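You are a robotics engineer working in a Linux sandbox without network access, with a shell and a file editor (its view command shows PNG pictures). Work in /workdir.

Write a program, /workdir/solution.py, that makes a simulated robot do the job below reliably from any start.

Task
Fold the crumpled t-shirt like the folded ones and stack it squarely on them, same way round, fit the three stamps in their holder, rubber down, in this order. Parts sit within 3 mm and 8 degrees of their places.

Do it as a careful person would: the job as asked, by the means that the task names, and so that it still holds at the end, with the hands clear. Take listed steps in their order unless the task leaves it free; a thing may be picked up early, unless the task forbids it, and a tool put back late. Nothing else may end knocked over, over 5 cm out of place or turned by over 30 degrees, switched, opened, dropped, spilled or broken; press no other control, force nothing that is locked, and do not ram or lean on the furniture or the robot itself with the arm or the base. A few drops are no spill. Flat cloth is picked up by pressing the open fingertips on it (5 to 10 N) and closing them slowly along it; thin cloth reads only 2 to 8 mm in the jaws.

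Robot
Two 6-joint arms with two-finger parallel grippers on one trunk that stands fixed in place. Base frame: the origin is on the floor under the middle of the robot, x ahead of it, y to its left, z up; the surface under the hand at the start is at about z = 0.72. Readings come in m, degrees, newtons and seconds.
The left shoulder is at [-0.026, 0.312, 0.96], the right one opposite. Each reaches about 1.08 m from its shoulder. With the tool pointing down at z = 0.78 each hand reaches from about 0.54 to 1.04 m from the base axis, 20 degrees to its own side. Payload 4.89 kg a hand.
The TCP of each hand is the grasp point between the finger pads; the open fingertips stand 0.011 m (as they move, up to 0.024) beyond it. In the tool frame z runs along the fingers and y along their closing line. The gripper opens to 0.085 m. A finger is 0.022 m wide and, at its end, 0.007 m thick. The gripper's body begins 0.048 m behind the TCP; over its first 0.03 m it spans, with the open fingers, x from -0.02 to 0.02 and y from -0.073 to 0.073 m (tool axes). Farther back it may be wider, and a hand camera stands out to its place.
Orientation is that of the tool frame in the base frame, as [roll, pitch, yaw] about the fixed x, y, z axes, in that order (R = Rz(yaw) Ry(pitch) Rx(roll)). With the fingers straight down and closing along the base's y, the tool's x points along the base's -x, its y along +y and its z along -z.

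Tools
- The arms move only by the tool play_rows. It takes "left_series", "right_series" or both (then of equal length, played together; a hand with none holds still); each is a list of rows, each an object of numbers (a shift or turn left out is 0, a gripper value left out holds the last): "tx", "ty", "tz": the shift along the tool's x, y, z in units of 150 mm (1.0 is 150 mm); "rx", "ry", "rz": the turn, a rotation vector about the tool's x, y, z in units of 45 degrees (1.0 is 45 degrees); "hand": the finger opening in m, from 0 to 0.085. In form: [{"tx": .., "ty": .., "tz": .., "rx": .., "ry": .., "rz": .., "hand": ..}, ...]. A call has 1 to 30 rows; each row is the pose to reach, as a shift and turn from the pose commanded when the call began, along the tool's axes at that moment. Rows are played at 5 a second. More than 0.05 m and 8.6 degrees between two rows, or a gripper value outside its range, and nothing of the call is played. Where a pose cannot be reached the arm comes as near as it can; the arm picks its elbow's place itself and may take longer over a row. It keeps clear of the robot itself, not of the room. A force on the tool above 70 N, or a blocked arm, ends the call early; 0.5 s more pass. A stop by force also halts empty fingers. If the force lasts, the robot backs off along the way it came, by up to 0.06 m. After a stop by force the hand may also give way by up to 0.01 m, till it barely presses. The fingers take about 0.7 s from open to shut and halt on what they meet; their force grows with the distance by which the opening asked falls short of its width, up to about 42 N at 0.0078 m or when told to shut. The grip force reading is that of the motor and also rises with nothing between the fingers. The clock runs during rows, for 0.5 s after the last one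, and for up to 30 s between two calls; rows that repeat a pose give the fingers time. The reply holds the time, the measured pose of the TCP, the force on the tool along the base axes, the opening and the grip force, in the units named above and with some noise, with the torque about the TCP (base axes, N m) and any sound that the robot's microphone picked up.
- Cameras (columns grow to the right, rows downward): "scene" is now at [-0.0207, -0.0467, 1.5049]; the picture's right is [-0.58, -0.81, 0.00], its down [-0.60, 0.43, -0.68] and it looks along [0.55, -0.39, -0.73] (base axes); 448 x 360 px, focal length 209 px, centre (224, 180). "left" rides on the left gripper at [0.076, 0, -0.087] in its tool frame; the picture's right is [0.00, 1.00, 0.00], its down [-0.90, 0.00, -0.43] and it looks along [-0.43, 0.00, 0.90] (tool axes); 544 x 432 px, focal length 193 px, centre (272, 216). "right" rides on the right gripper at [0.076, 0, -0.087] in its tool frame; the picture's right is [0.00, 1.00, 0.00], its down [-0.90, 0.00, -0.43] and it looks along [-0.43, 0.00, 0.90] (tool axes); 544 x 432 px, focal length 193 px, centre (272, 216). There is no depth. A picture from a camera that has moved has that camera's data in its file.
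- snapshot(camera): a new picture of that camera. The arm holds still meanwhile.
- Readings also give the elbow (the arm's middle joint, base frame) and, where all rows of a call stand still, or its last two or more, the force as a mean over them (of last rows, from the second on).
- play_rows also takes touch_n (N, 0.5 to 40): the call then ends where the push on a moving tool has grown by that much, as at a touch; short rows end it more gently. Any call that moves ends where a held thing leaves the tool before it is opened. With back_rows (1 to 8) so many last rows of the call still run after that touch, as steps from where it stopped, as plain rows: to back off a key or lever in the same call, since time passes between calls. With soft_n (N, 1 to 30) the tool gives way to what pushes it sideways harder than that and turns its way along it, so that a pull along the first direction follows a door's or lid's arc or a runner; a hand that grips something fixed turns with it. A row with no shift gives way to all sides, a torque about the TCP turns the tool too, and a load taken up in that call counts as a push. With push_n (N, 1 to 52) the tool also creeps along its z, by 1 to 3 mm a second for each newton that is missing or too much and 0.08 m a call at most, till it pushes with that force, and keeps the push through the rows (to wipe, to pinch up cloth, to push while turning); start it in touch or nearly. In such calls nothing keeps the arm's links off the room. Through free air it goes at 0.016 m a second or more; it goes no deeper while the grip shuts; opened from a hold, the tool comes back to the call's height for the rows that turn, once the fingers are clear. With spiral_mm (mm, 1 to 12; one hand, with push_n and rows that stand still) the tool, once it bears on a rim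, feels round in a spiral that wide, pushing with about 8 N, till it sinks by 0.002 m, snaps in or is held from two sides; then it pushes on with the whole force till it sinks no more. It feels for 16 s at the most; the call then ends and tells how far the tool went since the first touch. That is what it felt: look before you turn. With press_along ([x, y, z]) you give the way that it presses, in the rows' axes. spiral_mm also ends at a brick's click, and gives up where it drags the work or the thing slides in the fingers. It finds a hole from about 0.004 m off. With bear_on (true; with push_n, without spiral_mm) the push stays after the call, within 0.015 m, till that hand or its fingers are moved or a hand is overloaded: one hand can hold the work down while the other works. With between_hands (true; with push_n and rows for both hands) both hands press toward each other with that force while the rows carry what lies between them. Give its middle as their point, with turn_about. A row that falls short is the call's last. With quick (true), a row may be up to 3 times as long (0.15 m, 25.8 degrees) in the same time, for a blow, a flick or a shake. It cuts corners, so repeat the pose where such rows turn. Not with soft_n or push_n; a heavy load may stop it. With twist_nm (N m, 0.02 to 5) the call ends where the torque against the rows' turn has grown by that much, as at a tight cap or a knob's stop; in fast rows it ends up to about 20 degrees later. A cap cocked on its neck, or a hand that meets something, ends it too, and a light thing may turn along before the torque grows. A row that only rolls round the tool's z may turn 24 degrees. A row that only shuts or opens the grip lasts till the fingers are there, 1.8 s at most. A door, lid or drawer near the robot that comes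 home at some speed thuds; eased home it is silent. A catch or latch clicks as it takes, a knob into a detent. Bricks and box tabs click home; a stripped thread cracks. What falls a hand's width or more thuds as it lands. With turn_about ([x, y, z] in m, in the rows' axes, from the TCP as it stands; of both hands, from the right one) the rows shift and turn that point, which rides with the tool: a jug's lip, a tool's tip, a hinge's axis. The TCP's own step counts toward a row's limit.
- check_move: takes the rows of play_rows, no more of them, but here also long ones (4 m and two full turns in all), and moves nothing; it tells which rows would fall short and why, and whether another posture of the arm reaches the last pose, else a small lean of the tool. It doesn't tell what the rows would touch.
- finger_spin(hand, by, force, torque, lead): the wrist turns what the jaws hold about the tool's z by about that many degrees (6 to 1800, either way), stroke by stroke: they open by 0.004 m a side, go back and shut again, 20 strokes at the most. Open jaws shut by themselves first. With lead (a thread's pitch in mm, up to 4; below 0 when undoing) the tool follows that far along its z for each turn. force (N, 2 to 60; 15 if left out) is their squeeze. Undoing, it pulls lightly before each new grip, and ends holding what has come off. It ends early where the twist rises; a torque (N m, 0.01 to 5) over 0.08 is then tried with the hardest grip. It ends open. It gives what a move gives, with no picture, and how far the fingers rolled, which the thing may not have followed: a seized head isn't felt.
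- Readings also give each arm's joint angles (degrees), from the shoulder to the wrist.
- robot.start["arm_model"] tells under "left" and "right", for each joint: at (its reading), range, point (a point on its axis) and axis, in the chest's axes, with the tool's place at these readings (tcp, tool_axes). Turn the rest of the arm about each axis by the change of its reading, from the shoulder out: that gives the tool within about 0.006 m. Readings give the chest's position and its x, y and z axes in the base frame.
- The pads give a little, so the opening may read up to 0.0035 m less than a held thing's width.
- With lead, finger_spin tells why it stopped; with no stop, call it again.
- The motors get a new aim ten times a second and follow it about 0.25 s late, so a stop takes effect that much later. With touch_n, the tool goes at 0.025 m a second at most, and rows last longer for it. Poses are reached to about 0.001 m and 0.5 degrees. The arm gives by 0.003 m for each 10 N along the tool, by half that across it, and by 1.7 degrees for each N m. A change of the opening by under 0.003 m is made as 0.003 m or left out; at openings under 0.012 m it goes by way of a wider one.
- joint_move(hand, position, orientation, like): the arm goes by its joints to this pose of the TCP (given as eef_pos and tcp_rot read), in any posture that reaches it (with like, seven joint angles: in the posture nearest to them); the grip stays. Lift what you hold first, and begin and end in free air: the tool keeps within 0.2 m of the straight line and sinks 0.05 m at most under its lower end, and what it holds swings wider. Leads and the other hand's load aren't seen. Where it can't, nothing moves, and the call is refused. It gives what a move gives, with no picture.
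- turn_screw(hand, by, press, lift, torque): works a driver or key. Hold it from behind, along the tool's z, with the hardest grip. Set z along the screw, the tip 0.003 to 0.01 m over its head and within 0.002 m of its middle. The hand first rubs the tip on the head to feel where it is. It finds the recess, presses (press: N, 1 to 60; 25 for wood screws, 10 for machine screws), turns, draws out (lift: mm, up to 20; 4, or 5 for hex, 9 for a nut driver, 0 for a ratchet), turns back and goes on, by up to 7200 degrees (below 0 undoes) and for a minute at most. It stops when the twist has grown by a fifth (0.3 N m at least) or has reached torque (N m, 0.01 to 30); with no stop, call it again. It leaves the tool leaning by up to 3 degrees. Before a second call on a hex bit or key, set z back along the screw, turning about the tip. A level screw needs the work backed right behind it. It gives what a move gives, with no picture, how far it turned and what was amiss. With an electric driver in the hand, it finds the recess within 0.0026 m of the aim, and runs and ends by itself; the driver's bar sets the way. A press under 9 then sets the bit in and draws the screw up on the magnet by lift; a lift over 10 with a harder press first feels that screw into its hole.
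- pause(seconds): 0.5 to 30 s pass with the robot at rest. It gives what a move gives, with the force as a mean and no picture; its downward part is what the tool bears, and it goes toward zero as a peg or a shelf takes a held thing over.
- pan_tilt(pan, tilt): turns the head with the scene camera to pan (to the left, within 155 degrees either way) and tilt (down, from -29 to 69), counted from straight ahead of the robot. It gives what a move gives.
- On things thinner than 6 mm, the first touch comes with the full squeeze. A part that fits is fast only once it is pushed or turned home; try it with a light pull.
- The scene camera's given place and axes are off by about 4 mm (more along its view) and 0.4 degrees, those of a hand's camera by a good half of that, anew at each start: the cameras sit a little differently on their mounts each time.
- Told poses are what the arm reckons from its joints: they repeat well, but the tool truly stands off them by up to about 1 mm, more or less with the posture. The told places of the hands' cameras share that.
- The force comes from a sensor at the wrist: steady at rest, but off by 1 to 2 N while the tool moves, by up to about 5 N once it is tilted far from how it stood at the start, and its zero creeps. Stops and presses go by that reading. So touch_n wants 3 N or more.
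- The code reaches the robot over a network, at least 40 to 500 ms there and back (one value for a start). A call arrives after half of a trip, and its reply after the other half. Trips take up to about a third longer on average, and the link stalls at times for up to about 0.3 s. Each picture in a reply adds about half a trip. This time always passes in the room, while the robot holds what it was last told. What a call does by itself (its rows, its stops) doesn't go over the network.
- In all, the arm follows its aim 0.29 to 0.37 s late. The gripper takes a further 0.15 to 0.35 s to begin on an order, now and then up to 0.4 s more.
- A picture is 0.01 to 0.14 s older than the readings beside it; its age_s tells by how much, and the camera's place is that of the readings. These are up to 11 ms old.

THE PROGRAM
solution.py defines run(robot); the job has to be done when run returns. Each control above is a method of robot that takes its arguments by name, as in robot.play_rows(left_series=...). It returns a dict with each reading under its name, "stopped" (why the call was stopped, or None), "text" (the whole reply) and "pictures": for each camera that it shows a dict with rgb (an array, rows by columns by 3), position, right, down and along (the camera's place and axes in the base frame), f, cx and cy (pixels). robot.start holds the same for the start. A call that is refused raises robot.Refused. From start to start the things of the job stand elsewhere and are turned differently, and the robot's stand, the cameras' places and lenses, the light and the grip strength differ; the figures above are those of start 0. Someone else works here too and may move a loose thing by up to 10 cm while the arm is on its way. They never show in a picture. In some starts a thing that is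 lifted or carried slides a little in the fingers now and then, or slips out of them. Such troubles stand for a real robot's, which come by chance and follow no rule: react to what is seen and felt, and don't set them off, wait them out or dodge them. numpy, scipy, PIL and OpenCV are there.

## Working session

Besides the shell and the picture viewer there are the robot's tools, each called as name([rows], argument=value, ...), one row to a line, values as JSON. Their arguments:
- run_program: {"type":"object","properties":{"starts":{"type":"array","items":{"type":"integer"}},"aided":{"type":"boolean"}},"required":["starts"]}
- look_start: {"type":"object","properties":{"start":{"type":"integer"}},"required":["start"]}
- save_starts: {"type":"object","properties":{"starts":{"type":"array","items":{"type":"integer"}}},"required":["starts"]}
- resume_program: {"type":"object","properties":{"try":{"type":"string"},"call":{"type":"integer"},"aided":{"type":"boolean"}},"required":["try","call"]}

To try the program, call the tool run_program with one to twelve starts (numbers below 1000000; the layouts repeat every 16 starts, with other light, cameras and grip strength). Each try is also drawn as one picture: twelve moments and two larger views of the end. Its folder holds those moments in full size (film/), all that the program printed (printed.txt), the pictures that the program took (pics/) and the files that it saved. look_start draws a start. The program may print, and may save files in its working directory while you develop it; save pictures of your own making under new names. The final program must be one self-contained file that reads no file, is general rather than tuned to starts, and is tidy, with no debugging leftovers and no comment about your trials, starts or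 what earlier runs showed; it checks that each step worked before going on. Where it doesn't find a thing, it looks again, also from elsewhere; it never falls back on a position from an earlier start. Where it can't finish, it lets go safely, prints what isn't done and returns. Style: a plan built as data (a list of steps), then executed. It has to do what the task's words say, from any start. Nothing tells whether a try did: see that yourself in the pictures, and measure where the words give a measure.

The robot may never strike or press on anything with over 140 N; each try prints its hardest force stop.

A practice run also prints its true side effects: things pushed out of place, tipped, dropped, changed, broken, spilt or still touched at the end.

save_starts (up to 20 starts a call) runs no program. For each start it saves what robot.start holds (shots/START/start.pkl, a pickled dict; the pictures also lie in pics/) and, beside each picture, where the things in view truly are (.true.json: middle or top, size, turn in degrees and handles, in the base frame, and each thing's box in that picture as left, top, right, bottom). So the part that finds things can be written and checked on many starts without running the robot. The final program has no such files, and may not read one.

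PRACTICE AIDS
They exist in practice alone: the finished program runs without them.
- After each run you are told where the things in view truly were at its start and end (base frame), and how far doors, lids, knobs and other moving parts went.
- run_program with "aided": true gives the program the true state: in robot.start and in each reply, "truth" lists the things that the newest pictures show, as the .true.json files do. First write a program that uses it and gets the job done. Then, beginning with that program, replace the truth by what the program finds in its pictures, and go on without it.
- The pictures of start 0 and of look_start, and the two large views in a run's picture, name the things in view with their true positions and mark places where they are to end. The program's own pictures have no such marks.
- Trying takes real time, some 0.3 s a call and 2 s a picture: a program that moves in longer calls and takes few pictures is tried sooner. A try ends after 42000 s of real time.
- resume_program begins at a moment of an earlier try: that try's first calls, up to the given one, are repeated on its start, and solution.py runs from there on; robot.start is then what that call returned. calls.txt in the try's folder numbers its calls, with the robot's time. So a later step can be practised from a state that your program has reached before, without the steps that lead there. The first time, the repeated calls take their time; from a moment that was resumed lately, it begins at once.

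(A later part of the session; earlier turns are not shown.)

```bash
cd /workdir; cat src/b_see.py src/c_parts.py src/c_shirt.py
```

```text
# ---------------------------------------------------------------- seeing

class Grid:
    """A square-celled map of the table's plane: rows run along x, columns along y."""

    def __init__(self, low, high, cell):
        self.low, self.cell = np.asarray(low, float), cell
        axes = [np.arange(a, b, cell) for a, b in zip(low, high)]
        self.points = np.stack(np.meshgrid(*axes, indexing="ij"), -1)

    def read(self, values, points, outside=0.0):
        index = np.moveaxis((np.asarray(points) - self.low) / self.cell, -1, 0)
        found = ndimage.map_coordinates(np.asarray(values, np.float32), index.reshape(2, -1), order=1, cval=outside)
        return found.reshape(index.shape[1:])

    def depth(self, mask):
        """Distance to the mask's border: positive inside, negative outside."""
        inside, outside = (cv2.distanceTransform(m.astype(np.uint8), cv2.DIST_L2, 5) for m in (mask, ~mask))
        return (np.minimum(inside, 1e4) - np.minimum(outside, 1e4) + np.where(mask, -0.5, 0.5)) * self.cell

    def grown(self, mask, by):
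        return self.depth(mask) > -by

    def opened(self, mask, by):
        return mask & self.grown(self.depth(mask) > by, by + self.cell)

    def closed(self, mask, by):
        return ~self.opened(~mask, by)

    def ring(self, mask, inner, outer):
        return abs(self.depth(mask) + (inner + outer) / 2) < (outer - inner) / 2

    def area(self, mask):
        return mask.sum() * self.cell ** 2

    def outline(self, mask, spacing=0.004):
        contours, _ = cv2.findContours(mask.astype(np.uint8), cv2.RETR_EXTERNAL, cv2.CHAIN_APPROX_NONE)
        ring = max(contours, key=cv2.contourArea)[:, 0, ::-1] * self.cell + self.low
        points, normals = resampled(ndimage.gaussian_filter1d(ring, 1.0, axis=0, mode="wrap"), spacing)
        return points + normals * self.cell / 2, normals


def resampled(ring, spacing):
    """Evenly spaced points round a closed line, anticlockwise, and their outward normals."""
    following = np.roll(ring, -1, axis=0)
    if np.sum(ring[:, 0] * following[:, 1] - ring[:, 1] * following[:, 0]) < 0:
        ring = ring[::-1]
    ring = np.vstack([ring, ring[:1]])
    run = np.append(0, np.cumsum(norm(np.diff(ring, axis=0))))
    at = np.linspace(0, run[-1], max(8, int(run[-1] / spacing)), endpoint=False)
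    points = np.stack([np.interp(at, run, ring[:, k]) for k in (0, 1)], -1)
    return points, turned(unit(np.roll(points, -1, axis=0) - np.roll(points, 1, axis=0)), -90)


def project(picture, xy, z):
    offset = np.concatenate([xy, np.broadcast_to(z, xy.shape[:-1])[..., None]], -1) - picture["position"]
    depth = np.maximum(offset @ picture["along"], 1e-4)
    return (picture["cx"] - 0.5 + picture["f"] * (offset @ picture["right"]) / depth,
            picture["cy"] - 0.5 + picture["f"] * (offset @ picture["down"]) / depth)


class View:
    """A picture laid on one level, as if seen from straight above. A hand's gap masks its fingers."""

    def __init__(self, picture, grid, z, gap=None):
        self.picture, self.grid, self.z = picture, grid, z
        self.u, self.v = u, v = project(picture, grid.points, z)
        rows, columns = picture["rgb"].shape[:2]
        self.seen = (u > 1) & (v > 1) & (u < columns - 2) & (v < rows - 2)
        if gap is not None:
            aside, below = abs(u - picture["cx"]) / picture["f"], (v - picture["cy"]) / picture["f"]
            finger = 4.0 * gap - 0.05
            self.seen &= ~((below > 0.05) & (aside > finger) & (aside < finger + 0.37))
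            self.seen &= ~((below > 0.31) & (aside > finger)) & (below < 0.62)
        self.rgb = self.laid(cv2.GaussianBlur(np.asarray(picture["rgb"], np.float32), (0, 0), 0.6))
        red, green, blue = np.moveaxis(np.log(self.rgb + 4), -1, 0)
        self.light, self.red_blue, self.red_green, self.green_blue = green, red - blue, red - green, green - blue

    def laid(self, image):
        return cv2.remap(image, self.u.astype(np.float32), self.v.astype(np.float32), cv2.INTER_LINEAR)

    def blue(self):
        return self.seen & (self.red_blue < -0.17) & (self.green_blue < 0.07)

    def red(self):
        return self.seen & (self.red_green > 0.45) & (self.green_blue < 0.35)

    def green(self):
        return self.seen & (self.red_green < -0.08) & (self.green_blue > 0.16)

    def yellow(self):
        return self.seen & (self.green_blue - 1.5 * self.red_green > 0.3) & (self.red_green > -0.05)

    def orange(self):
        glaring = (self.rgb[..., 0] > 250) & (self.red_green > 0.25) & (self.red_blue > 0.65)
        return self.seen & (glaring | (self.red_green > 0.3) & (self.green_blue > 0.42) & (self.red_blue > 0.88))

    def wooden(self):
        return self.seen & (self.red_blue > 0.47)

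    def plain(self):
        """Wide, even stretches that are neither cloth, nor floor, nor the robot's dark base."""
        shades = cv2.GaussianBlur(np.log(np.asarray(self.picture["rgb"], np.float32) + 10), (0, 0), 1.5)
        shades = np.dstack([shades[..., 1], 1.5 * (shades[..., 0] - shades[..., 2])])
        slope = np.sqrt(np.sum(np.square(np.gradient(shades, axis=(0, 1))), (0, 3)))
        even = self.seen & (self.laid(slope) < 0.015) & ~self.blue() & ~self.wooden()
        even &= self.light > np.percentile(np.append(self.light[self.seen], 0), 90) - 0.85
        return joined(blobs(self.grid, self.grid.opened(even, 0.012), 0.03), self.grid)


def blobs(grid, mask, least_area=0.0):
    """The mask's connected parts, the largest first."""
    labels, _ = ndimage.label(mask)
    areas = np.bincount(labels.ravel())[1:] * grid.cell ** 2
    return [labels == i + 1 for i in np.argsort(-areas) if areas[i] >= least_area]


def joined(pieces, grid):
    return sum(pieces, np.zeros(grid.points.shape[:2], bool))


def box_round(points):
    """The place of the smallest rectangle round the points, with its x along the short side."""
    middle, size, angle = cv2.minAreaRect(np.float32(points * 1000))
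    return vec(*np.divide(middle, 1000), angle + 90 * (size[0] > size[1]))


# ---------------------------------------------------------------- the stamps and their holder
# The holder's own x runs across it. A stamp's own x lies the same way when it sits in its pocket.

def rectangle(length, width):
    return resampled(np.array([(1, 1), (-1, 1), (-1, -1), (1, -1)]) * (length / 2, width / 2), 0.002)


def circle(width):
    return resampled(heading(np.arange(0, 360, 5)) * width / 2, 0.002)


Stamp = namedtuple("Stamp", "name mark shape widths symmetry pocket")
STAMPS = (Stamp("square", View.red, rectangle(0.044, 0.044), {0: 0.044, 90: 0.044}, 90, vec(0, 0.075)),
          Stamp("round", View.yellow, circle(0.048), dict.fromkeys(range(0, 180, 15), 0.048), 15, vec(0, -0.005)),
          Stamp("oblong", View.green, rectangle(0.056, 0.03), {0: 0.03, 90: 0.056}, 180, vec(0, -0.08)))
STAMP_HEIGHT = 0.032
HOLDER_SIZE = vec(0.0755, 0.2235)
RIM_Z, POCKET_Z = 0.733, 0.7255


def aligned(shape, grid, mask, place, reaches=(0.015, 0.01, 0.006, 0.004, 0.003, 0.002, 0.002)):
    """The shape moved onto the mask's outline: its place, its scale and the share of it that fits."""
    own, own_normals = shape
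    outline, outline_normals = grid.outline(mask, 0.001)
    tree = cKDTree(np.hstack([outline, 0.004 * outline_normals]))
    place, scale = np.array(place, float), 1.0
    for reach in reaches:
        arms, normals = turned(own * scale, place[2]), turned(own_normals, place[2])
        distance, index = tree.query(np.hstack([place[:2] + arms, 0.004 * normals]))
        weights = np.maximum(1 - (distance / reach) ** 2, 0)
        misses = np.sum((outline[index] - place[:2] - arms) * normals, -1)
        slopes = np.column_stack([normals, np.sum(turned(arms, 90) * normals, -1), np.sum(arms * normals, -1)])
        weighted = slopes.T * weights
        step = np.linalg.solve(weighted @ slopes + np.diag([0.1, 0.1, 1e-3, 2e-3]), weighted @ misses)
        place += vec(*step[:2], np.degrees(step[2]))
        scale *= 1 + step[3]
    return place, scale, np.mean(distance < 0.002)


def holder_in(view, near):
    """The holder's place, either way round."""
    grid = view.grid
    pieces = blobs(grid, grid.opened(view.orange(), 0.002), 0.002)
    if pieces:
        core = min(pieces, key=lambda piece: norm(grid.points[piece] - near).min())
        table = np.median(view.red_blue[grid.ring(core, 0.015, 0.04) & view.seen])
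        tinted = view.seen & (view.red_blue > 0.6 * table + 0.4 * np.median(view.red_blue[core]))
        mask = max(blobs(grid, grid.opened(tinted, 0.002)), key=lambda piece: (piece & core).sum())
        guesses = [box_round(grid.points[part]) for part in (mask, core)]
        place, scale, share = max((aligned(rectangle(*HOLDER_SIZE), grid, mask, guess) for guess in guesses),
                                  key=lambda fit: fit[2])
        if share > 0.6 and abs(scale - 1) < 0.05:
            return place
    raise Setback("the holder is not in view")


def pockets_matched(view, place):
    """The holder's place, turned the way round in which the pockets' rims lie on edges in the picture."""
    shades = cv2.GaussianBlur(view.light, (0, 0), 2.0)
    edges = np.hypot(*np.gradient(shades))
    rims = np.vstack([stamp.shape[0] + 0.001 * stamp.shape[1] + stamp.pocket for stamp in STAMPS])
    return max((place, place + (0, 0, 180)), key=lambda way: np.sqrt(view.grid.read(edges, placed(rims, way))).mean())


def marks_in(view, stamp):
    """The places where the stamp's mark shows on wood."""
    grid, wood = view.grid, view.wooden() & ~view.red() & ~view.orange()
    marks = blobs(grid, grid.opened(stamp.mark(view), 0.001), 0.00004)[:20]
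    return [grid.points[mark].mean(0) for mark in marks
            if grid.area(mark) < 0.0012 and wood[grid.ring(mark, 0.003, 0.007)].mean() > 0.6]


def mark_near(view, stamp, near, within):
    for mark in marks_in(view, stamp):
        if norm(mark - near) < within:
            return mark
    raise Setback(f"the {stamp.name} stamp is not where it was seen")


def stamp_in(view, stamp, near):
    """The stamp's place, from the outline of its top."""
    grid, middle = view.grid, mark_near(view, stamp, near, 0.04)
    distance, mark = norm(grid.points - middle), stamp.mark(view)
    wood = (distance < 0.019) & ~grid.grown(mark, 0.002) & view.wooden()
    top = view.seen & (view.red_blue > np.median(view.red_blue[wood]) - 0.22)
    top &= view.red_green < np.median(view.red_green[wood]) + 0.13
    top = ndimage.binary_fill_holes(top | grid.grown(mark & (distance < 0.018), 0.001) | (distance < 0.01))
    top = min(blobs(grid, grid.opened(top & (distance < 0.042), 0.003)), key=lambda piece: distance[piece].min())
    fits = [aligned(stamp.shape, grid, top, (*middle, angle)) for angle in range(0, stamp.symmetry, 30)]
    place, scale, share = max(fits, key=lambda fit: fit[2])
    if share < 0.5 or abs(scale - 1) > 0.12:
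        raise Setback(f"the {stamp.name} stamp's outline is unclear")
    return place


# ---------------------------------------------------------------- the shirt
# The shirt's own frame: the origin is the top of the collar, and x points from the hem to the collar.

SHIRT_LENGTH, SHIRT_AREA = 0.425, 0.138
PACKET_LENGTH, PACKET_WIDTH = 0.215, 0.184
PRINT_X = -0.144
NECKLINE = [(-0.012, 0.0), (-0.009, 0.025), (0.0, 0.048), (-0.012, 0.056)]
OPEN_SIDE = NECKLINE + [(-0.046, 0.133), (-0.105, 0.238), (-0.196, 0.197), (-0.18, 0.155), (-SHIRT_LENGTH, 0.148)]
FOLDED_SIDE = NECKLINE + [(-0.028, PACKET_WIDTH / 2), (-SHIRT_LENGTH, 0.085)]
PACKET_SIDE = FOLDED_SIDE[:-1] + [(-PACKET_LENGTH, 0.088)]


def pattern(left, right, keep=lambda x, y: x < 1):
    """Points and normals of the outline with these two sides, or of the part of it that is kept."""
    points, normals = resampled(np.vstack([left, np.multiply(right[:0:-1], (1, -1))]), 0.008)
    return points[keep(*points.T)], normals[keep(*points.T)]


def sleeveless(x, y):
    return (x < -0.22) | (abs(y) < 0.115)


FLAT = pattern(OPEN_SIDE, OPEN_SIDE)
HEM = pattern(OPEN_SIDE, OPEN_SIDE, lambda x, y: x < -0.32)
SHOULDERS = pattern(OPEN_SIDE, OPEN_SIDE, lambda x, y: (x > -0.07) & (abs(y) < 0.16))
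CUFF = pattern(OPEN_SIDE, OPEN_SIDE, lambda x, y: (y > 0.165) & (0.91 * y - 0.41 * x > 0.228))
BODY = pattern(OPEN_SIDE, OPEN_SIDE, sleeveless)
HALF_OPEN = pattern(FOLDED_SIDE, OPEN_SIDE, sleeveless)
STRIP = pattern(FOLDED_SIDE, FOLDED_SIDE)
PACKET = pattern(PACKET_SIDE, PACKET_SIDE)

Print = namedtuple("Print", "middle collarwards")


def rigid_fit(own, found, weights):
    a, b = (np.average(points, axis=0, weights=weights) for points in (own, found))
    moments = ((own - a) * weights[:, None]).T @ (found - b)
    angle = np.degrees(np.arctan2(moments[0, 1] - moments[1, 0], np.trace(moments)))
    return vec(*(b - turned(a, angle)), angle)


def nearness(a, b):
    return np.exp(-norm(a[:, None] - b[None]) ** 2 / (2 * 0.08 ** 2))


class Fit:
    """A pattern laid on the cloth's outline, and bent a little to follow it."""

    def __init__(self, cloth, shape, place):
        tree = cKDTree(np.hstack([cloth.outline, 0.02 * cloth.normals]))
        self.place, self.own = np.array(place, float), shape[0]
        self.pull = np.zeros_like(self.own)
        kernel = nearness(self.own, self.own)
        for reach, bend in [(0.035, False)] * 3 + [(0.022, False)] * 4 + [(0.025, True)] * 4 + [(0.017, True)] * 3:
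            normals = turned(shape[1], self.place[2])
            distance, index = tree.query(np.hstack([self.at(self.own), 0.02 * normals]))
            weights = np.maximum(1 - (distance / reach) ** 2, 0) + 1e-6
            if bend:
                misses = cloth.outline[index] - placed(self.own, self.place)
                self.pull = np.linalg.solve(kernel + np.diag(0.7 / weights), misses)
            else:
                self.place = rigid_fit(self.own, cloth.outline[index], weights)
        self.share = np.mean(np.clip(2 - distance / 0.007, 0, 1))

    def at(self, own):
        own = np.asarray(own, float)
        return placed(own, self.place) + (nearness(own.reshape(-1, 2), self.own) @ self.pull).reshape(own.shape)


class Cloth:
    """The largest piece of blue cloth in a view, with its print."""

    def __init__(self, view, ignore=False):
        self.view, self.grid = view, view.grid
        grid = self.grid
        pieces = blobs(grid, grid.opened(view.blue() & ~np.asarray(ignore), 0.003), 0.008)
        if not pieces:
            raise Setback("the shirt is not in view")
        self.print, printed = self.find_print(pieces[0])
        self.mask = ndimage.binary_fill_holes(blobs(grid, pieces[0] | printed)[0])
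        self.points, self.area = grid.points[self.mask], grid.area(self.mask)
        self.middle = self.points.mean(0)
        self.outline, self.normals = grid.outline(self.mask)
        self.whole = grid.area(grid.grown(self.mask, 0.005) & ~view.seen) < 0.0002

    def find_print(self, blue):
        """The print (heart, flower and leaf in a row), if its heart shows, and the cells that it covers."""
        grid, view = self.grid, self.view
        marks = ndimage.binary_fill_holes(grid.closed(blue, 0.06)) & ~blue & view.seen
        hearts = blobs(grid, marks & view.red(), 0.0003)
        if not hearts:
            return None, np.zeros_like(blue)
        heart = grid.points[hearts[0]].mean(0)
        marks &= norm(grid.points - heart) < 0.125
        marks &= grid.grown(grid.opened(marks, 0.004), 0.006)
        beside = marks & ~grid.grown(hearts[0], 0.005) & (view.green() | (norm(grid.points - heart) < 0.08))
        if grid.area(beside) < 0.0002:
            return None, marks
        across = unit(grid.points[beside].mean(0) - heart)
        return Print(heart + 0.049 * across, turned(across, 90)), marks

    def find(self, shape, angles=range(-180, 180, 5)):
        """The best fit of a pattern anywhere on the outline."""
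        own, own_angles = shape[0], bearing(shape[1])
        centre, cell = own.mean(0), 0.008
        low, guesses = self.middle - 0.5, []
        for angle in angles:
            i, j = np.nonzero(abs(wrap(bearing(self.normals)[:, None] - own_angles - angle)) < 15)
            spots = self.outline[i] - turned(own[j] - centre, angle)
            hits = np.zeros((126, 126, len(own)), bool)
            hits[(*np.clip((spots - low) / cell, 0, 125).astype(int).T, j)] = True
            votes = ndimage.maximum_filter(hits, (2, 2, 1)).sum(-1)
            peak = np.unravel_index(votes.argmax(), votes.shape)
            guesses.append((votes.max(), vec(*(low + cell * np.array(peak) - turned(centre, angle)), angle)))
        guesses.sort(key=lambda guess: -guess[0])
        return max((Fit(self, shape, place) for _, place in guesses[:12]), key=lambda fit: fit.share)

    def packet(self):
        """The fit of the folded shirt's outline, print up, or None."""
        if self.print:
            origin = self.print.middle - PRINT_X * self.print.collarwards
            return Fit(self, PACKET, (*origin, bearing(self.print.collarwards)))

    def tips(self):
        """The points of the outline that stand out from the cloth's bulk, the farthest out first."""
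        depth = self.grid.depth(self.mask)
        out = -self.grid.read(self.grid.depth(depth > 0.6 * depth.max()), self.outline)
        peaks = np.flatnonzero(out == ndimage.maximum_filter1d(out, 15, mode="wrap"))
        return self.outline[peaks[np.argsort(-out[peaks])]]

    def ends(self):
        """The two ends of a drawn-out shirt; where the print shows, those on the collar's side."""
        spans = norm(self.outline[:, None] - self.outline)
        ends = self.outline[list(np.unravel_index(spans.argmax(), spans.shape))]
        along = unit(ends[0] - ends[1])
        aside = turned(along, 90)
        if self.print and abs(aside @ self.print.collarwards) > 0.6:
            aside *= 0.6 * np.sign(aside @ self.print.collarwards)
            ends = self.outline[[np.argmax(self.outline @ (way * along + aside)) for way in (1, -1)]]
        return ends

    def edge(self, near, inwards, within=0.03):
        """Where the cloth begins on the line through near."""
        line = near + np.arange(-within, within, 0.001)[:, None] * inwards
        on = self.grid.read(self.mask, line) > 0.5
        return line[np.argmax(on)] if on.any() and not on[0] else near

    def nearest(self, point):
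        return self.outline[norm(self.outline - point).argmin()]

    def inwards(self, point):
        return unit(self.points[norm(self.points - point) < 0.045].mean(0) - point)
```

```bash
cd /workdir; cat src/d_room.py src/e_ways.py src/f_worker.py
```

```text
# ---------------------------------------------------------------- the room

ROOM_GRID = Grid((0.1, -1.3), (1.3, 1.3), 0.008)
TALL_Z = 1.0
PILE_Z = 0.762


def hull(mask):
    filled = np.zeros(mask.shape, np.uint8)
    if mask.any():
        cv2.fillConvexPoly(filled, cv2.convexHull(np.int32(np.argwhere(mask)[:, ::-1])), 1)
    return filled > 0


class Room:
    """Where the tables are clear, where tall things stand and where shirts and the holder may lie."""

    def __init__(self, views):
        self.grid = grid = ROOM_GRID
        plain, seen = [view.plain() for view in views], sum(view.seen for view in views)

        def agreed(colour):
            return sum(colour(view) for view in views) >= np.maximum(1, 0.55 * seen)

        self.table = grid.opened(grid.grown(sum(plain) >= np.clip(seen, 1, 2), 0.021), 0.04)
        self.shirts = self.on_table(grid.closed(agreed(View.blue), 0.02), 0.01)
        self.holders = self.on_table(grid.closed(agreed(View.orange), 0.01), 0.004)
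        shirts, holders = joined(self.shirts, grid), joined(self.holders, grid)
        bare = [mask & self.table | view.blue() & grid.grown(shirts, 0.05) for view, mask in zip(views, plain)]
        tall = self.tall(views, bare) & ~grid.grown(shirts | holders, 0.05)
        self.tall_distance = -grid.depth(joined(blobs(grid, tall, 0.007), grid))
        self.litter = agreed(View.wooden) & ~grid.grown(shirts, 0.01)
        self.clear_depth = None

    def on_table(self, mask, least_area):
        pieces = [ndimage.binary_fill_holes(piece) for piece in blobs(self.grid, mask, least_area)]
        return [piece for piece in pieces if self.table[self.grid.ring(piece, 0.03, 0.12)].mean() > 0.15]

    def tall(self, views, bare):
        """Places behind clear table over which no camera sees through to bare table."""
        grid, solid = self.grid, np.zeros_like(self.table)
        for z in (0.86, 0.94):
            through = np.zeros_like(solid)
            for view, mask in zip(views, bare):
                eye = vec(*view.picture["position"])
                behind = eye[:2] + (grid.points - eye[:2]) * (eye[2] - TABLE_Z) / (eye[2] - z)
                through |= grid.read(grid.grown(mask, 0.015), behind) > 0.5
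            solid |= ~through
        nearer = [grid.points - unit(grid.points) * step for step in np.arange(0.05, 0.4, 0.05)]
        return grid.opened(solid & ~self.table & (grid.read(self.table, nearer).max(0) > 0.5), 0.012)

    def settle(self, pile, heap):
        """Counts the table under the crumpled shirt as clear, but not that round the pile and small things."""
        grid = self.grid
        under_heap = grid.grown(heap, 0.07) & hull(self.table & grid.grown(heap, 0.2))
        self.clear_depth = grid.depth((self.table | under_heap) & ~grid.grown(pile | self.litter, 0.015))

    def middle(self, piece):
        return self.grid.points[piece].mean(0)

    def clearance(self, points):
        return self.grid.read(self.clear_depth, points, -1.0)

    def places(self, footprint, count):
        """Places at which a flat shape lies on clear table, and its margin at each."""
        spots = self.grid.points[::2, ::2][self.clear_depth[::2, ::2] > 0.08]
        spots = spots[np.max([norm(spots - foot) for foot in ARM_FOOT.values()], 0) < 1.0]
        angles = np.arange(-180, 180, 10.0)
        origins = spots[:, None] - turned((footprint.min(0) + footprint.max(0)) / 2, angles)
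        places = np.dstack([origins, np.broadcast_to(angles, origins.shape[:2])]).reshape(-1, 3)
        spokes = np.vstack([footprint, (footprint[::2] + footprint.mean(0)) / 2])
        margins = self.clearance(placed(spokes, places[:, None])).min(-1)
        scatter = np.random.default_rng(0).uniform(0, 0.03, len(places))
        best = np.argsort(-np.minimum(margins, 0.03) - scatter)[:count]
        return places[best], margins[best]


# ---------------------------------------------------------------- finding room for the arms
# A track is a row of poses of the closed fingertips, and begins where they take hold. Choices of
# tracks come as an array (choice, track, pose, 6). A way gives each track a hand and its TCP poses.
# A margin is the distance by which something keeps within its limits.

PARKED = {hand: pose((0.34, 0.78 * SIDE[hand]), 1.22, 30 * SIDE[hand]) for hand in HANDS}
AMPLE = 0.06
BETWEEN = 4

Way = namedtuple("Way", "poses margin")


def tracks_at(tracks, places):
    """Tracks given in a thing's own frame, for each of its places."""
    tracks, places = np.asarray(tracks), np.reshape(places, (-1, 1, 1, 3))
    return pose(placed(tracks[..., :2], places), tracks[..., 2], tracks[..., 3] + places[..., 2],
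                turned(tracks[..., 4:], places[..., 2]))


def chained(*parts):
    """Tracks put together from their parts; a part with one choice goes with all choices of the others."""
    parts = [np.array(part, ndmin=4) for part in parts]
    count = max(len(part) for part in parts)
    return np.concatenate([np.broadcast_to(part, (count, *part.shape[1:])) for part in parts], 2)


def soft_least(*margins):
    margins = np.clip(np.broadcast_arrays(*margins, AMPLE), -1, 1)
    return -0.012 * np.log(np.exp(-margins / 0.012).sum(0))


def filled(hand, poses, pivots=None):
    """The poses with others in between, on arcs round the pivots or else round the arm's foot."""
    facing = 0.0 if pivots is None else 90 * SIDE[hand]
    pivots = np.broadcast_to(ARM_FOOT[hand] if pivots is None else pivots, poses[:, :2].shape)
    out = poses[:, :2] - pivots
    columns = [*pivots.T, norm(out), wrap(bearing(out) - facing) + facing, *poses[:, 2:].T]
    steps = np.arange((len(poses) - 1) * BETWEEN + 1) / BETWEEN
    x, y, radius, angle, *rest = (np.interp(steps, np.arange(len(poses)), column) for column in columns)
    return np.column_stack([np.stack([x, y], -1) + radius[:, None] * heading(angle), *rest])


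def arm_margin(room, hand, p):
    """The arm's margin to its limits and to tall things."""
    stretch = posture(hand, p).stretch
    margins = [STRETCH_LIMIT + 0.01 - stretch, stretch - STRETCH_LEAST, 0.002 * (ROLL_LIMIT - abs(roll(hand, p)))]
    if room:
        middles, radii = arm_balls(hand, p)
        beside = np.maximum(room.grid.read(room.tall_distance, middles[..., :2], 1.0), 0)
        margins.append((np.hypot(beside, np.maximum(middles[..., 2] - TALL_Z, 0)) - radii).min(-1))
    return np.min(margins, 0)


def both_margin(room, poses):
    poses = {**PARKED, **poses}
    apart = arms_apart(poses["left"], poses["right"]) + 0.012
    return np.minimum(apart, np.minimum(*(arm_margin(room, hand, poses[hand]) for hand in HANDS)))


def hand_poses(room, hand, tracks, role, flip, may_lean):
    """One hand's TCP poses for one track of each choice, and their margins."""
    tips = tracks[:, role]
    poses = tips.copy()
    for _ in range(2):
        poses[..., :3] = tips[..., :3] - fingertip(0) * pointing(poses)
        if may_lean:
            poses[:, 1:] = within_reach(hand, poses[:, 1:])
    poses[..., 3] += flip
    if tracks.shape[1] == 2:
        across = wrap(bearing(SIDE[hand] * (tips - tracks[:, 1 - role])) - 90)
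        poses[..., 3] = np.unwrap(poses[..., 3] - across, period=360) + across
        poses[..., 3] -= 360 * np.round(roll(hand, poses).mean(-1, keepdims=True) / 360)
    else:
        poses[..., 3] -= 360 * np.round(roll(hand, poses) / 360)
    awkward = 0.0004 * norm(poses[..., 4:] - tips[..., 4:]).max(-1) + 0.00003 * abs(roll(hand, poses)).max(-1)
    awkward += 0.0001 * abs(np.diff(poses[..., 3])).sum(-1)
    before = poses[:, :1] - pose(0.025 * unit(poses[:, :1, 4:]), 0.0)
    return poses, np.minimum(arm_margin(room, hand, np.hstack([before, poses])).min(-1), AMPLE - awkward)


def ways_for(room, tracks, hands=HANDS, flips=(0, 180), may_lean=True):
    """All choices of tracks, for each way of sharing them out to the hands and of turning these."""
    for order in itertools.permutations(hands, tracks.shape[1]):
        variants = [[hand_poses(room, hand, tracks, role, flip, may_lean) for flip in flips]
                    for role, hand in enumerate(order)]
        for chosen in itertools.product(*variants):
            poses, margins = dict(zip(order, (p for p, _ in chosen))), [margin for _, margin in chosen]
            if len(order) == 2:
                hopeful, apart = np.minimum(*margins) > -0.04, np.full(len(tracks), -0.2)
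                apart[hopeful] = arms_apart(poses["left"][hopeful], poses["right"][hopeful]).min(-1) + 0.012
                margins.append(apart)
            yield Way(poses, soft_least(*margins))


def margins_of(room, tracks):
    """The best margin that each choice of tracks has."""
    return np.max([way.margin for way in ways_for(room, tracks)], 0)


def best_way(room, tracks, merits=AMPLE, **options):
    """The best way through one of the choices, filled in; merits are other margins of the choices."""
    ways = list(ways_for(room, np.asarray(tracks), **options))
    scores = soft_least([way.margin for way in ways], merits)
    best = (-np.inf, None)
    for index in np.argsort(-scores, axis=None)[:25]:
        variant, choice = np.unravel_index(index, scores.shape)
        poses = {hand: p[choice] for hand, p in ways[variant].poses.items()}
        pivots = sum(poses.values())[:, :2] / 2 if len(poses) == 2 else None
        poses = {hand: filled(hand, p, pivots) for hand, p in poses.items()}
        if options.get("may_lean", True):
            poses = {hand: np.vstack([p[:1], within_reach(hand, p[1:])]) for hand, p in poses.items()}
        margin = both_margin(room, poses).min()
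        best = max(best, (min(margin, scores[variant, choice]), Way(poses, margin)), key=lambda pair: pair[0])
    return best[1]


def route(room, here, goals):
    """Rows of poses for both hands through free air: the plainest route that has room."""
    wanted, best = min(0.015, both_margin(room, here), both_margin(room, goals)) - 0.004, (-np.inf, None)
    for plainest in range(3):
        for height in (0.93, 1.07, 1.25) if room else (1.2,):
            up, over = ({hand: within_reach(hand, raised(p, max(0, height - p[2]))) for hand, p in ends.items()}
                        for ends in (here, goals))
            detours = ([[]],
                       [[{**up, hand: over[hand]}] for hand in HANDS],
                       [[{**up, hand: PARKED[hand]}, {**over, hand: PARKED[hand]}] for hand in HANDS] + [[PARKED]])
            for detour in detours[plainest]:
                stations = [here, up, *detour, over, goals]
                poses = {hand: filled(hand, np.array([station[hand] for station in stations])) for hand in HANDS}
                poses = {hand: np.vstack([within_reach(hand, p[:-1]), p[-1:]]) for hand, p in poses.items()}
                margin = both_margin(room, poses).min()
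                if margin > wanted:
                    return poses
                best = max(best, (margin, poses), key=lambda pair: pair[0])
    return best[1]


def legs_of(poses, speed, first=0, last=-1, gaps={}):
    """The legs through filled poses, from one of the original poses to a later one."""
    stations = range(0, len(next(iter(poses.values()))), BETWEEN)
    return [Leg({hand: p[i + 1] for hand, p in poses.items()}, speed, gaps) for i in range(stations[first], stations[last])]


# ---------------------------------------------------------------- looking and handling

CAMERA_BACK = 0.076
EMPTY_GAP = 0.0006
PINCH_PUSH = 6
VANTAGES = [(0.40, 0.80, 1.28), (0.62, 0.72, 1.22), (0.62, 0.25, 1.25), (0.42, 0.22, 1.28),
            (0.30, 0.90, 1.25), (0.50, 0.50, 1.32), (0.75, 0.45, 1.15)]


class Worker(Arms):
    """The two arms, and what is known of the room and the things in it."""

    def __init__(self, robot):
        super().__init__(robot)
        self.vantages, self.overviews = itertools.cycle(VANTAGES), []
        self.room = self.pile = self.holder = self.flat_places = None
        self.shirt_near = self.shirt_angle = self.cloth = None
        self.way = None

    def travel(self, goals, gaps={}):
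        """Takes hands through free air to these poses; a hand that has none is parked."""
        poses = route(self.room, {hand: self.pose(hand) for hand in HANDS}, {**PARKED, **goals})
        self.move(*legs_of(poses, BRISK, 0, 1), *legs_of(poses, FAST, 1, -2, gaps), *legs_of(poses, BRISK, -2, -1, gaps))

    def view(self, hand, middle, z, half, cell):
        return View(self.snapshot(hand), Grid(middle - half, middle + half, cell), z, self.gap(hand))

    def look(self, middle, height, z=TABLE_Z, half=0.42, cell=0.002, turn=0):
        """A view of the place from the hand that gets over it best."""
        choices = []
        for hand, lean in itertools.product(HANDS, range(0, 60, 5)):
            outwards = unit(middle - ARM_FOOT[hand])
            p = pose(middle, z, bearing(outwards) / 2 + turn, outwards * lean)
            p[:3] -= height * pointing(p)
            choices.append((min(both_margin(self.room, {hand: p}), 0.03) - 0.0003 * lean, hand, p))
        _, hand, p = max(choices, key=lambda choice: choice[0])
        self.travel({hand: p}, {hand: OPEN})
        return self.view(hand, middle, z, half, cell)

    def look_closely(self, middle, z, half, cell, yaw=90.0):
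        """Two views from straight above and from opposite sides, so that the camera's errors cancel."""
        choices = []
        for hand, turn in itertools.product(HANDS, range(-75, 91, 15)):
            yaws = yaw + turn + vec(0, 180)
            poses = pose(middle + CAMERA_BACK * heading(yaws), z + 0.115, yaws)
            poses[:, 3] -= 360 * np.round(roll(hand, poses) / 360)
            choices.append((min(both_margin(self.room, {hand: poses}).min(), 0.03) - 0.0003 * abs(turn), hand, poses))
        _, hand, poses = max(choices, key=lambda choice: choice[0])
        for p in sorted(poses, key=lambda p: abs(p[3] - self.pose(hand)[3])):
            self.travel({hand: p}, {hand: OPEN})
            yield self.view(hand, middle, z, half, cell)

    def pinch(self, way, span=0.04):
        """Presses the open fingertips on the cloth's edge and closes them along it, the inner one resting."""
        todo = {hand: poses[0] for hand, poses in way.poses.items()}
        inwards = {hand: np.append(unit(p[4:]), np.zeros(4)) for hand, p in todo.items()}
        for attempt in range(3):
            down = {hand: raised(p, 0.003 + fingertip(span) - fingertip(0)) + inwards[hand] * (0.008 * attempt - span / 2)
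                    for hand, p in todo.items()}
            if attempt == 0:
                self.travel({hand: raised(p, 0.05) for hand, p in down.items()}, dict.fromkeys(todo, span))
                self.move(Leg(down, 0.1))
                self.check_cloth_unmoved(next(iter(todo)))
                self.way, self.cloth = way, None
            else:
                self.move(grip_leg(todo, span), Leg({hand: raised(p, 0.02) for hand, p in down.items()}, GENTLE),
                          Leg(down, 0.1))
            rest = {hand: self.aim(hand) for hand in todo}
            closing = [Leg({hand: p + inwards[hand] * span / 2 * share for hand, p in rest.items()}, span / 1.1,
                           dict.fromkeys(todo, span * (1 - share))) for share in (1 / 3, 2 / 3, 1)]
            self.play(*[grip_leg(todo, span)] * 3, *closing, grip_leg(todo, 0.0), push_n=PINCH_PUSH)
            todo = {hand: p for hand, p in todo.items() if self.gap(hand) < EMPTY_GAP}
            if not todo:
                return
        raise Setback("the fingers caught no cloth")

    def check_cloth_unmoved(self, hand):
        view = self.view(hand, self.pose(hand)[:2], self.cloth.view.z, 0.09, 0.003)
        depth = self.cloth.grid.read(self.cloth.grid.depth(self.cloth.mask), view.grid.points)
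        gone = view.seen & (depth > 0.012) & (view.red_blue > -0.1) & ~(view.red() | view.green())
        come = view.blue() & (depth < -0.03)
        self.unmoved = (view.grid.area(gone), view.grid.area(come))

    def carry(self, *legs):
        """Moves what the hands hold, and makes sure that they still do."""
        self.move(*legs)
        if any(self.gap(hand) < EMPTY_GAP for hand in self.way.poses):
            raise Setback("it slipped out of the fingers")

    def release(self, by=0.026):
        """Opens the fingers and draws them back along themselves, then up."""
        back, self.way = {hand: self.pose(hand) for hand in self.way.poses}, None
        for p in back.values():
            p[:3] -= 0.04 * pointing(p)
        self.move(Leg({}, gaps={hand: min(self.gap(hand) + by, OPEN) for hand in back}), Leg(back, 0.12),
                  Leg({hand: raised(p, 0.05) for hand, p in back.items()}, BRISK))

    def let_go(self):
        """Takes whatever is still held back along its way, and sets it down where it lay."""
        self.cloth = None
        if not self.way:
            return
        poses = self.way.poses
        off = sum(norm(p[:, :3] - self.pose(hand)[:3]) for hand, p in poses.items())
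        back = [Leg({hand: raised(p[i], 0.006) for hand, p in poses.items()}, GENTLE) for i in range(off.argmin(), -1, -1)]
        with contextlib.suppress(Setback):
            if len(back) > 1 and any(self.gap(hand) > EMPTY_GAP for hand in poses):
                self.play(*back)
        with contextlib.suppress(Setback):
            self.release(0.02)
```

```bash
cd /workdir; cat src/g_find.py src/h_spread.py
```

```text
# ---------------------------------------------------------------- steps: looking round

def survey(work):
    """Maps the tables from several places, and tells the pile from the crumpled shirt."""
    for x, y, z in itertools.islice(work.vantages, 4):
        work.travel({hand: pose((x, y * SIDE[hand]), z) for hand in HANDS}, dict.fromkeys(HANDS, OPEN))
        work.overviews += [View(work.snapshot(hand), ROOM_GRID, TABLE_Z, OPEN) for hand in HANDS]
        if len(work.overviews) == 2:
            work.call("pan_tilt", pan=0, tilt=55)
            work.overviews.append(View(work.snapshot("scene"), ROOM_GRID, TABLE_Z))
    work.room = room = Room(work.overviews)
    if len(room.shirts) < 2:
        raise Setback("the pile and the crumpled shirt are not both in view")
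    for pile in room.shirts[:4]:
        with contextlib.suppress(Setback):
            work.pile = find_pile(work, room.middle(pile))
            heap = next(piece for piece in room.shirts if piece is not pile)
            work.shirt_near = room.middle(heap)
            room.settle(pile, heap)
            work.flat_places = places_to_fold(room, work.pile)
            return
    raise Setback("none of the shirts in view is folded")


def find_pile(work, near):
    """The place of the pile's top shirt."""
    for height in (0.33, 0.42):
        cloth = Cloth(work.look(near, height, PILE_Z - 0.004, 0.26, 0.0015))
        fit, near = cloth.packet(), cloth.middle
        if cloth.whole:
            break
    if not fit or fit.share < 0.85 or not 0.031 < cloth.area < 0.045:
        raise Setback("the pile is not in view")
    return fit.place


def by_pile(work, points, margin):
    return (abs(unplaced(points, work.pile) + (PACKET_LENGTH / 2, 0)) < margin + vec(PACKET_LENGTH, PACKET_WIDTH) / 2).all(-1)


def find_shirt(work):
    """The shirt as it lies on the table now, or None if it shows nowhere beside the pile."""
    if work.cloth:
        return work.cloth
    elsewhere = [vec(0.55, y) for y in (0.0, 0.5, -0.5, 0.95, -0.95)]
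    for near in [work.shirt_near] + sorted(elsewhere, key=lambda spot: norm(spot - work.shirt_near)):
        with contextlib.suppress(Setback):
            for height, turn in ((0.53, 0), (0.53, 0), (0.6, 70)):
                view = work.look(near, height, TABLE_Z + 0.008, turn=turn)
                points = view.grid.points
                work.cloth = Cloth(view, by_pile(work, points, 0.035) | (work.room.clearance(points) < -0.12))
                work.shirt_near = near = work.cloth.middle
                if work.cloth.whole and norm(near - points.mean((0, 1))) < 0.15:
                    break
        if work.cloth:
            return work.cloth


def find_holder(work):
    """Measures the holder's place and tells which way round it stands."""
    room = work.room
    round_pile = placed((-PACKET_LENGTH / 2, 0) + 0.25 * heading(np.arange(0, 360, 90)), work.pile)
    for near in [room.middle(piece) for piece in room.holders[:3]] + list(round_pile):
        with contextlib.suppress(Setback):
            rough = holder_in(work.look(near, 0.28, RIM_Z, 0.25), near)
            views = work.look_closely(rough[:2], RIM_Z, 0.14, 0.0007, rough[2])
            work.holder = agreed_place([pockets_matched(view, holder_in(view, rough[:2])) for view in views], 360)
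            return
    raise Setback("the holder is not in view")


def agreed_place(places, symmetry):
    first, second = places
    turn = wrap(second[2] - first[2], symmetry)
    if norm(second[:2] - first[:2]) > 0.014 or abs(turn) > 10:
        raise Setback("two views disagree")
    return vec(*(first[:2] + second[:2]) / 2, first[2] + turn / 2)


def find_stamp(work, stamp):
    """The stamp's place, and the close views of it."""
    offsets = [vec(-0.05, 0)] + [radius * heading(angle) for radius in (0.17, 0.33) for angle in range(210, -150, -60)]
    for spot in placed(offsets, (*work.holder[:2], work.pile[2])):
        with contextlib.suppress(Setback):
            overview = work.look(spot, 0.25, TABLE_Z + STAMP_HEIGHT, 0.33, 0.0012)
            for mark in sorted(marks_in(overview, stamp), key=lambda mark: norm(mark - work.holder[:2]))[:2]:
                with contextlib.suppress(Setback):
                    views = list(work.look_closely(mark, TABLE_Z + STAMP_HEIGHT, 0.085, 0.0005))
                    return agreed_place([stamp_in(view, stamp, mark) for view in views], stamp.symmetry), views
    raise Setback(f"the {stamp.name} stamp is not in view")


# ---------------------------------------------------------------- steps: spreading the shirt out

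PINCH_DEPTH = 0.03
ENOUGH = -0.004


def pinch_pose(edge, inwards, depth=PINCH_DEPTH, z=TABLE_Z):
    """Where the fingertips meet when they take an edge; they lean a little towards the cloth."""
    return pose(edge + depth * inwards, z + 0.002, bearing(inwards) - 90, 3 * inwards)


def lay_track(end, yaw, along, length, lean=30, rest=0.014, drag=0.04, z=TABLE_Z):
    """Lays hanging cloth of this length down by drawing it along; its leading face comes to lie below."""
    behind, leans = vec(length + drag, length + drag - 0.02, 0.07, 0), vec(0, 0, 0.7, 1) * lean
    return pose(end - behind[:, None] * along, z + vec(length + 0.04, length - 0.01, 0.05, rest), yaw,
                -leans[:, None] * along)


def lay_down(work, poses, first):
    """Follows a way that ends with a lay track, and lets go."""
    work.carry(*legs_of(poses, BRISK, first, -4))
    work.move(*legs_of(poses, 0.3, -4, -2), *legs_of(poses, GENTLE, -2))
    work.release()


def draw_out(work, starts, merits, span=0.04):
    """Lifts the shirt by one of these pinches and draws it out over clear table."""
    length = 0.49
    footprint = np.array([(0.04, 0.0)] + [(-x * length, y * (0.06 + 0.06 * x)) for x in (0.3, 0.65, 1) for y in (-1, 0, 1)])
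    places, clear = work.room.places(footprint, 1200)
    next_hold = [[pinch_pose(vec(0, 0), vec(-1, 0))], [pinch_pose(vec(-length, 0), vec(1, 0))]]
    fitness = soft_least(clear + 0.02, margins_of(work.room, tracks_at(next_hold, places)) - 0.01)
    good = np.argsort(-fitness)[:150]
    lays = tracks_at([lay_track(vec(0, 0), 90, vec(1, 0), length, lean=20, drag=0.0)], places[good])
    lays[..., 0, 2] += 0.05
    for start, merit in zip(starts, merits):
        lift = pose(start[:2], lays[0, 0, 0, 2], start[3])
        way = best_way(work.room, chained([[start, lift]], lays), fitness[good])
        if min(way.margin, merit) > ENOUGH:
            work.pinch(way, span)
            work.shirt_near = way_middle(way.poses, -3)
            lay_down(work, way.poses, 0)
            return True


def way_middle(poses, first):
    """The middle of the ground that a way covers from one of its original poses on."""
    ends = np.array([p[::BETWEEN][[first, -1], :2] for p in poses.values()])
    return ends.mean((0, 1))


def by_tip(work, cloth):
    """Draws the shirt out by a cuff, or else by whatever stands out."""
    cuff, tips = cloth.find(CUFF), cloth.tips()[:6]
    if cuff.share > 0.92:
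        tips = np.vstack([cloth.nearest(cuff.at((-0.108, 0.236))), tips])
    starts = [pinch_pose(tip, unit(cloth.inwards(tip) + unit(cloth.middle - tip)), 0.035) for tip in tips]
    return draw_out(work, starts, work.room.clearance(tips) + 0.03)


def by_ends(work, cloth):
    """Pulls a drawn-out shirt taut between its ends, and lays it down broadside."""
    ends, length = cloth.ends(), 0.31
    if norm(ends[0] - ends[1]) < 0.38:
        return False
    line = unit(ends[1] - ends[0]) * vec(1, -1)[:, None]
    starts = np.array([pinch_pose(end, unit(cloth.inwards(end) + towards)) for end, towards in zip(ends, line)])
    lifts = pose(starts[:, :2] + 0.015 * line, TABLE_Z + length + 0.08, bearing(line) - 90)
    half = norm(lifts[0, :2] - lifts[1, :2]) / 2
    footprint = np.array([(0.03, y * (half + 0.05)) for y in np.linspace(-1, 1, 5)] + [(-0.17, -0.21), (-0.17, 0.21)]
                         + [(-0.34, y) for y in (-0.14, 0, 0.14)])
    places, clear = work.room.places(footprint, 1500)
    next_hold = [[pinch_pose(vec(-0.33, y), vec(1, 0))] for y in (0.125, -0.125)]
    fitness = soft_least(clear + 0.01, margins_of(work.room, tracks_at(next_hold, places)) - 0.01)
    good = np.argsort(-fitness)[:300]
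    lays = tracks_at([lay_track(vec(0, side * half), -90 - 90 * side, vec(1, 0), length, 0, 0.012, 0.01)
                      for side in (1, -1)], places[good])
    first = np.stack([starts, lifts], 1)
    way = best_way(work.room, np.vstack([chained(first, lays), chained(first[::-1], lays)]), np.tile(fitness[good], 2))
    if way.margin < ENOUGH:
        return False
    work.pinch(way)
    work.shirt_near = way_middle(way.poses, -3)
    work.carry(*legs_of(way.poses, BRISK, 0, 1))
    gained = pull_taut(work) - 0.015
    outwards = {hand: unit(way.poses[hand][:, :2] - way.poses[other(hand)][:, :2]) for hand in HANDS}
    lay_down(work, {hand: p + pose(outwards[hand] * gained / 2, 0) for hand, p in way.poses.items()}, 1)
    return True


def pull_taut(work):
    """Draws the hands apart till the cloth between them pulls, and tells how far that was."""
    here = {hand: work.pose(hand) for hand in HANDS}
    apart = {hand: p + pose(0.09 * unit(p[:2] - here[other(hand)][:2]), 0) for hand, p in here.items()}
    work.play(Leg(apart, 0.05), touch_n=3)
    return sum(norm(work.pose(hand)[:2] - p[:2]) for hand, p in here.items())


def by_edge(work, cloth, shape, corner, inwards, length):
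    """Lifts the shirt by two corners of one end, and lays it down on its face where it can be folded."""
    fit = cloth.find(shape)
    if fit.share < 0.93 or cloth.area < 0.45 * SHIRT_AREA:
        return False
    face_up = bool(cloth.print) and cloth.print.collarwards @ heading(fit.place[2]) > 0
    along, firsts, lays = vec(-np.sign(inwards[0]), 0), [], []
    for mirror in ((1, 1), (1, -1)):
        own, own_inwards = corner * mirror, inwards * mirror
        towards = turned(own_inwards, fit.place[2])
        start = pinch_pose(cloth.edge(fit.at(own), towards, 0.015), towards)
        firsts.append([start, pose(start[:2] - 0.08 * turned(along, fit.place[2]), TABLE_Z + length + 0.06, start[3])])
        end = (own + PINCH_DEPTH * own_inwards) * (1, -1 if face_up else 1)
        lays.append(lay_track(end, bearing(own_inwards) - 90 + 180 * face_up, along, length))
    places, fitness = work.flat_places
    way = best_way(work.room, chained(firsts, tracks_at(lays, places)), fitness)
    if way.margin < ENOUGH:
        return False
    work.pinch(way)
    work.shirt_near = way_middle(way.poses, -3)
    lay_down(work, way.poses, 0)
    return True


def by_hem(work, cloth):
    return by_edge(work, cloth, HEM, vec(-SHIRT_LENGTH, 0.125), vec(1, 0), 0.41)


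def by_shoulders(work, cloth):
    return by_edge(work, cloth, SHOULDERS, vec(-0.041, 0.122), vec(-0.92, -0.39), 0.37)


def off_pile(work):
    """Draws a shirt that lies on the pile back onto the table."""
    start = pinch_pose(placed(vec(-0.06, 0), work.pile), -heading(work.pile[2]), 0.045, PILE_Z)
    if not draw_out(work, [start], [AMPLE], 0.06):
        raise Setback("the shirt is out of reach")


def lies_ready(work, cloth, fussy):
    """Whether the shirt lies flat on its face, and where the hands can fold it."""
    if cloth.print or cloth.area < 0.84 * SHIRT_AREA:
        return False
    fit = cloth.find(BODY)
    across = unplaced(cloth.outline, fit.place)[:, 1]
    sleeves_out = min(across.max(), -across.min()) > 0.185
    work.shirt_angle = fit.place[2]
    return fit.share > 0.9 and (not fussy or sleeves_out and folding_margins(work.room, fit.place)[0] > ENOUGH - 0.01)


def spread_shirt(work):
    """Picks the best hold that the shirt offers, again and again, till it lies flat on its face."""
    largest, tried = 0.0, []
    for count in range(12):
        cloth = find_shirt(work)
        if not cloth:
            off_pile(work)
            continue
        if lies_ready(work, cloth, fussy=count < 5):
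            return
        if cloth.area > 1.04 * largest:
            largest, tried = cloth.area, []
        holds = (hold for hold in (by_hem, by_shoulders, by_ends, by_tip) if hold not in tried)
        hold = next((hold for hold in holds if hold(work, cloth)), None)
        if not hold:
            raise Setback("the shirt offers no hold within reach")
        largest, tried = (0.0, []) if hold is by_tip else (largest, tried + [hold])
    raise Setback("the shirt will not lie flat")
```

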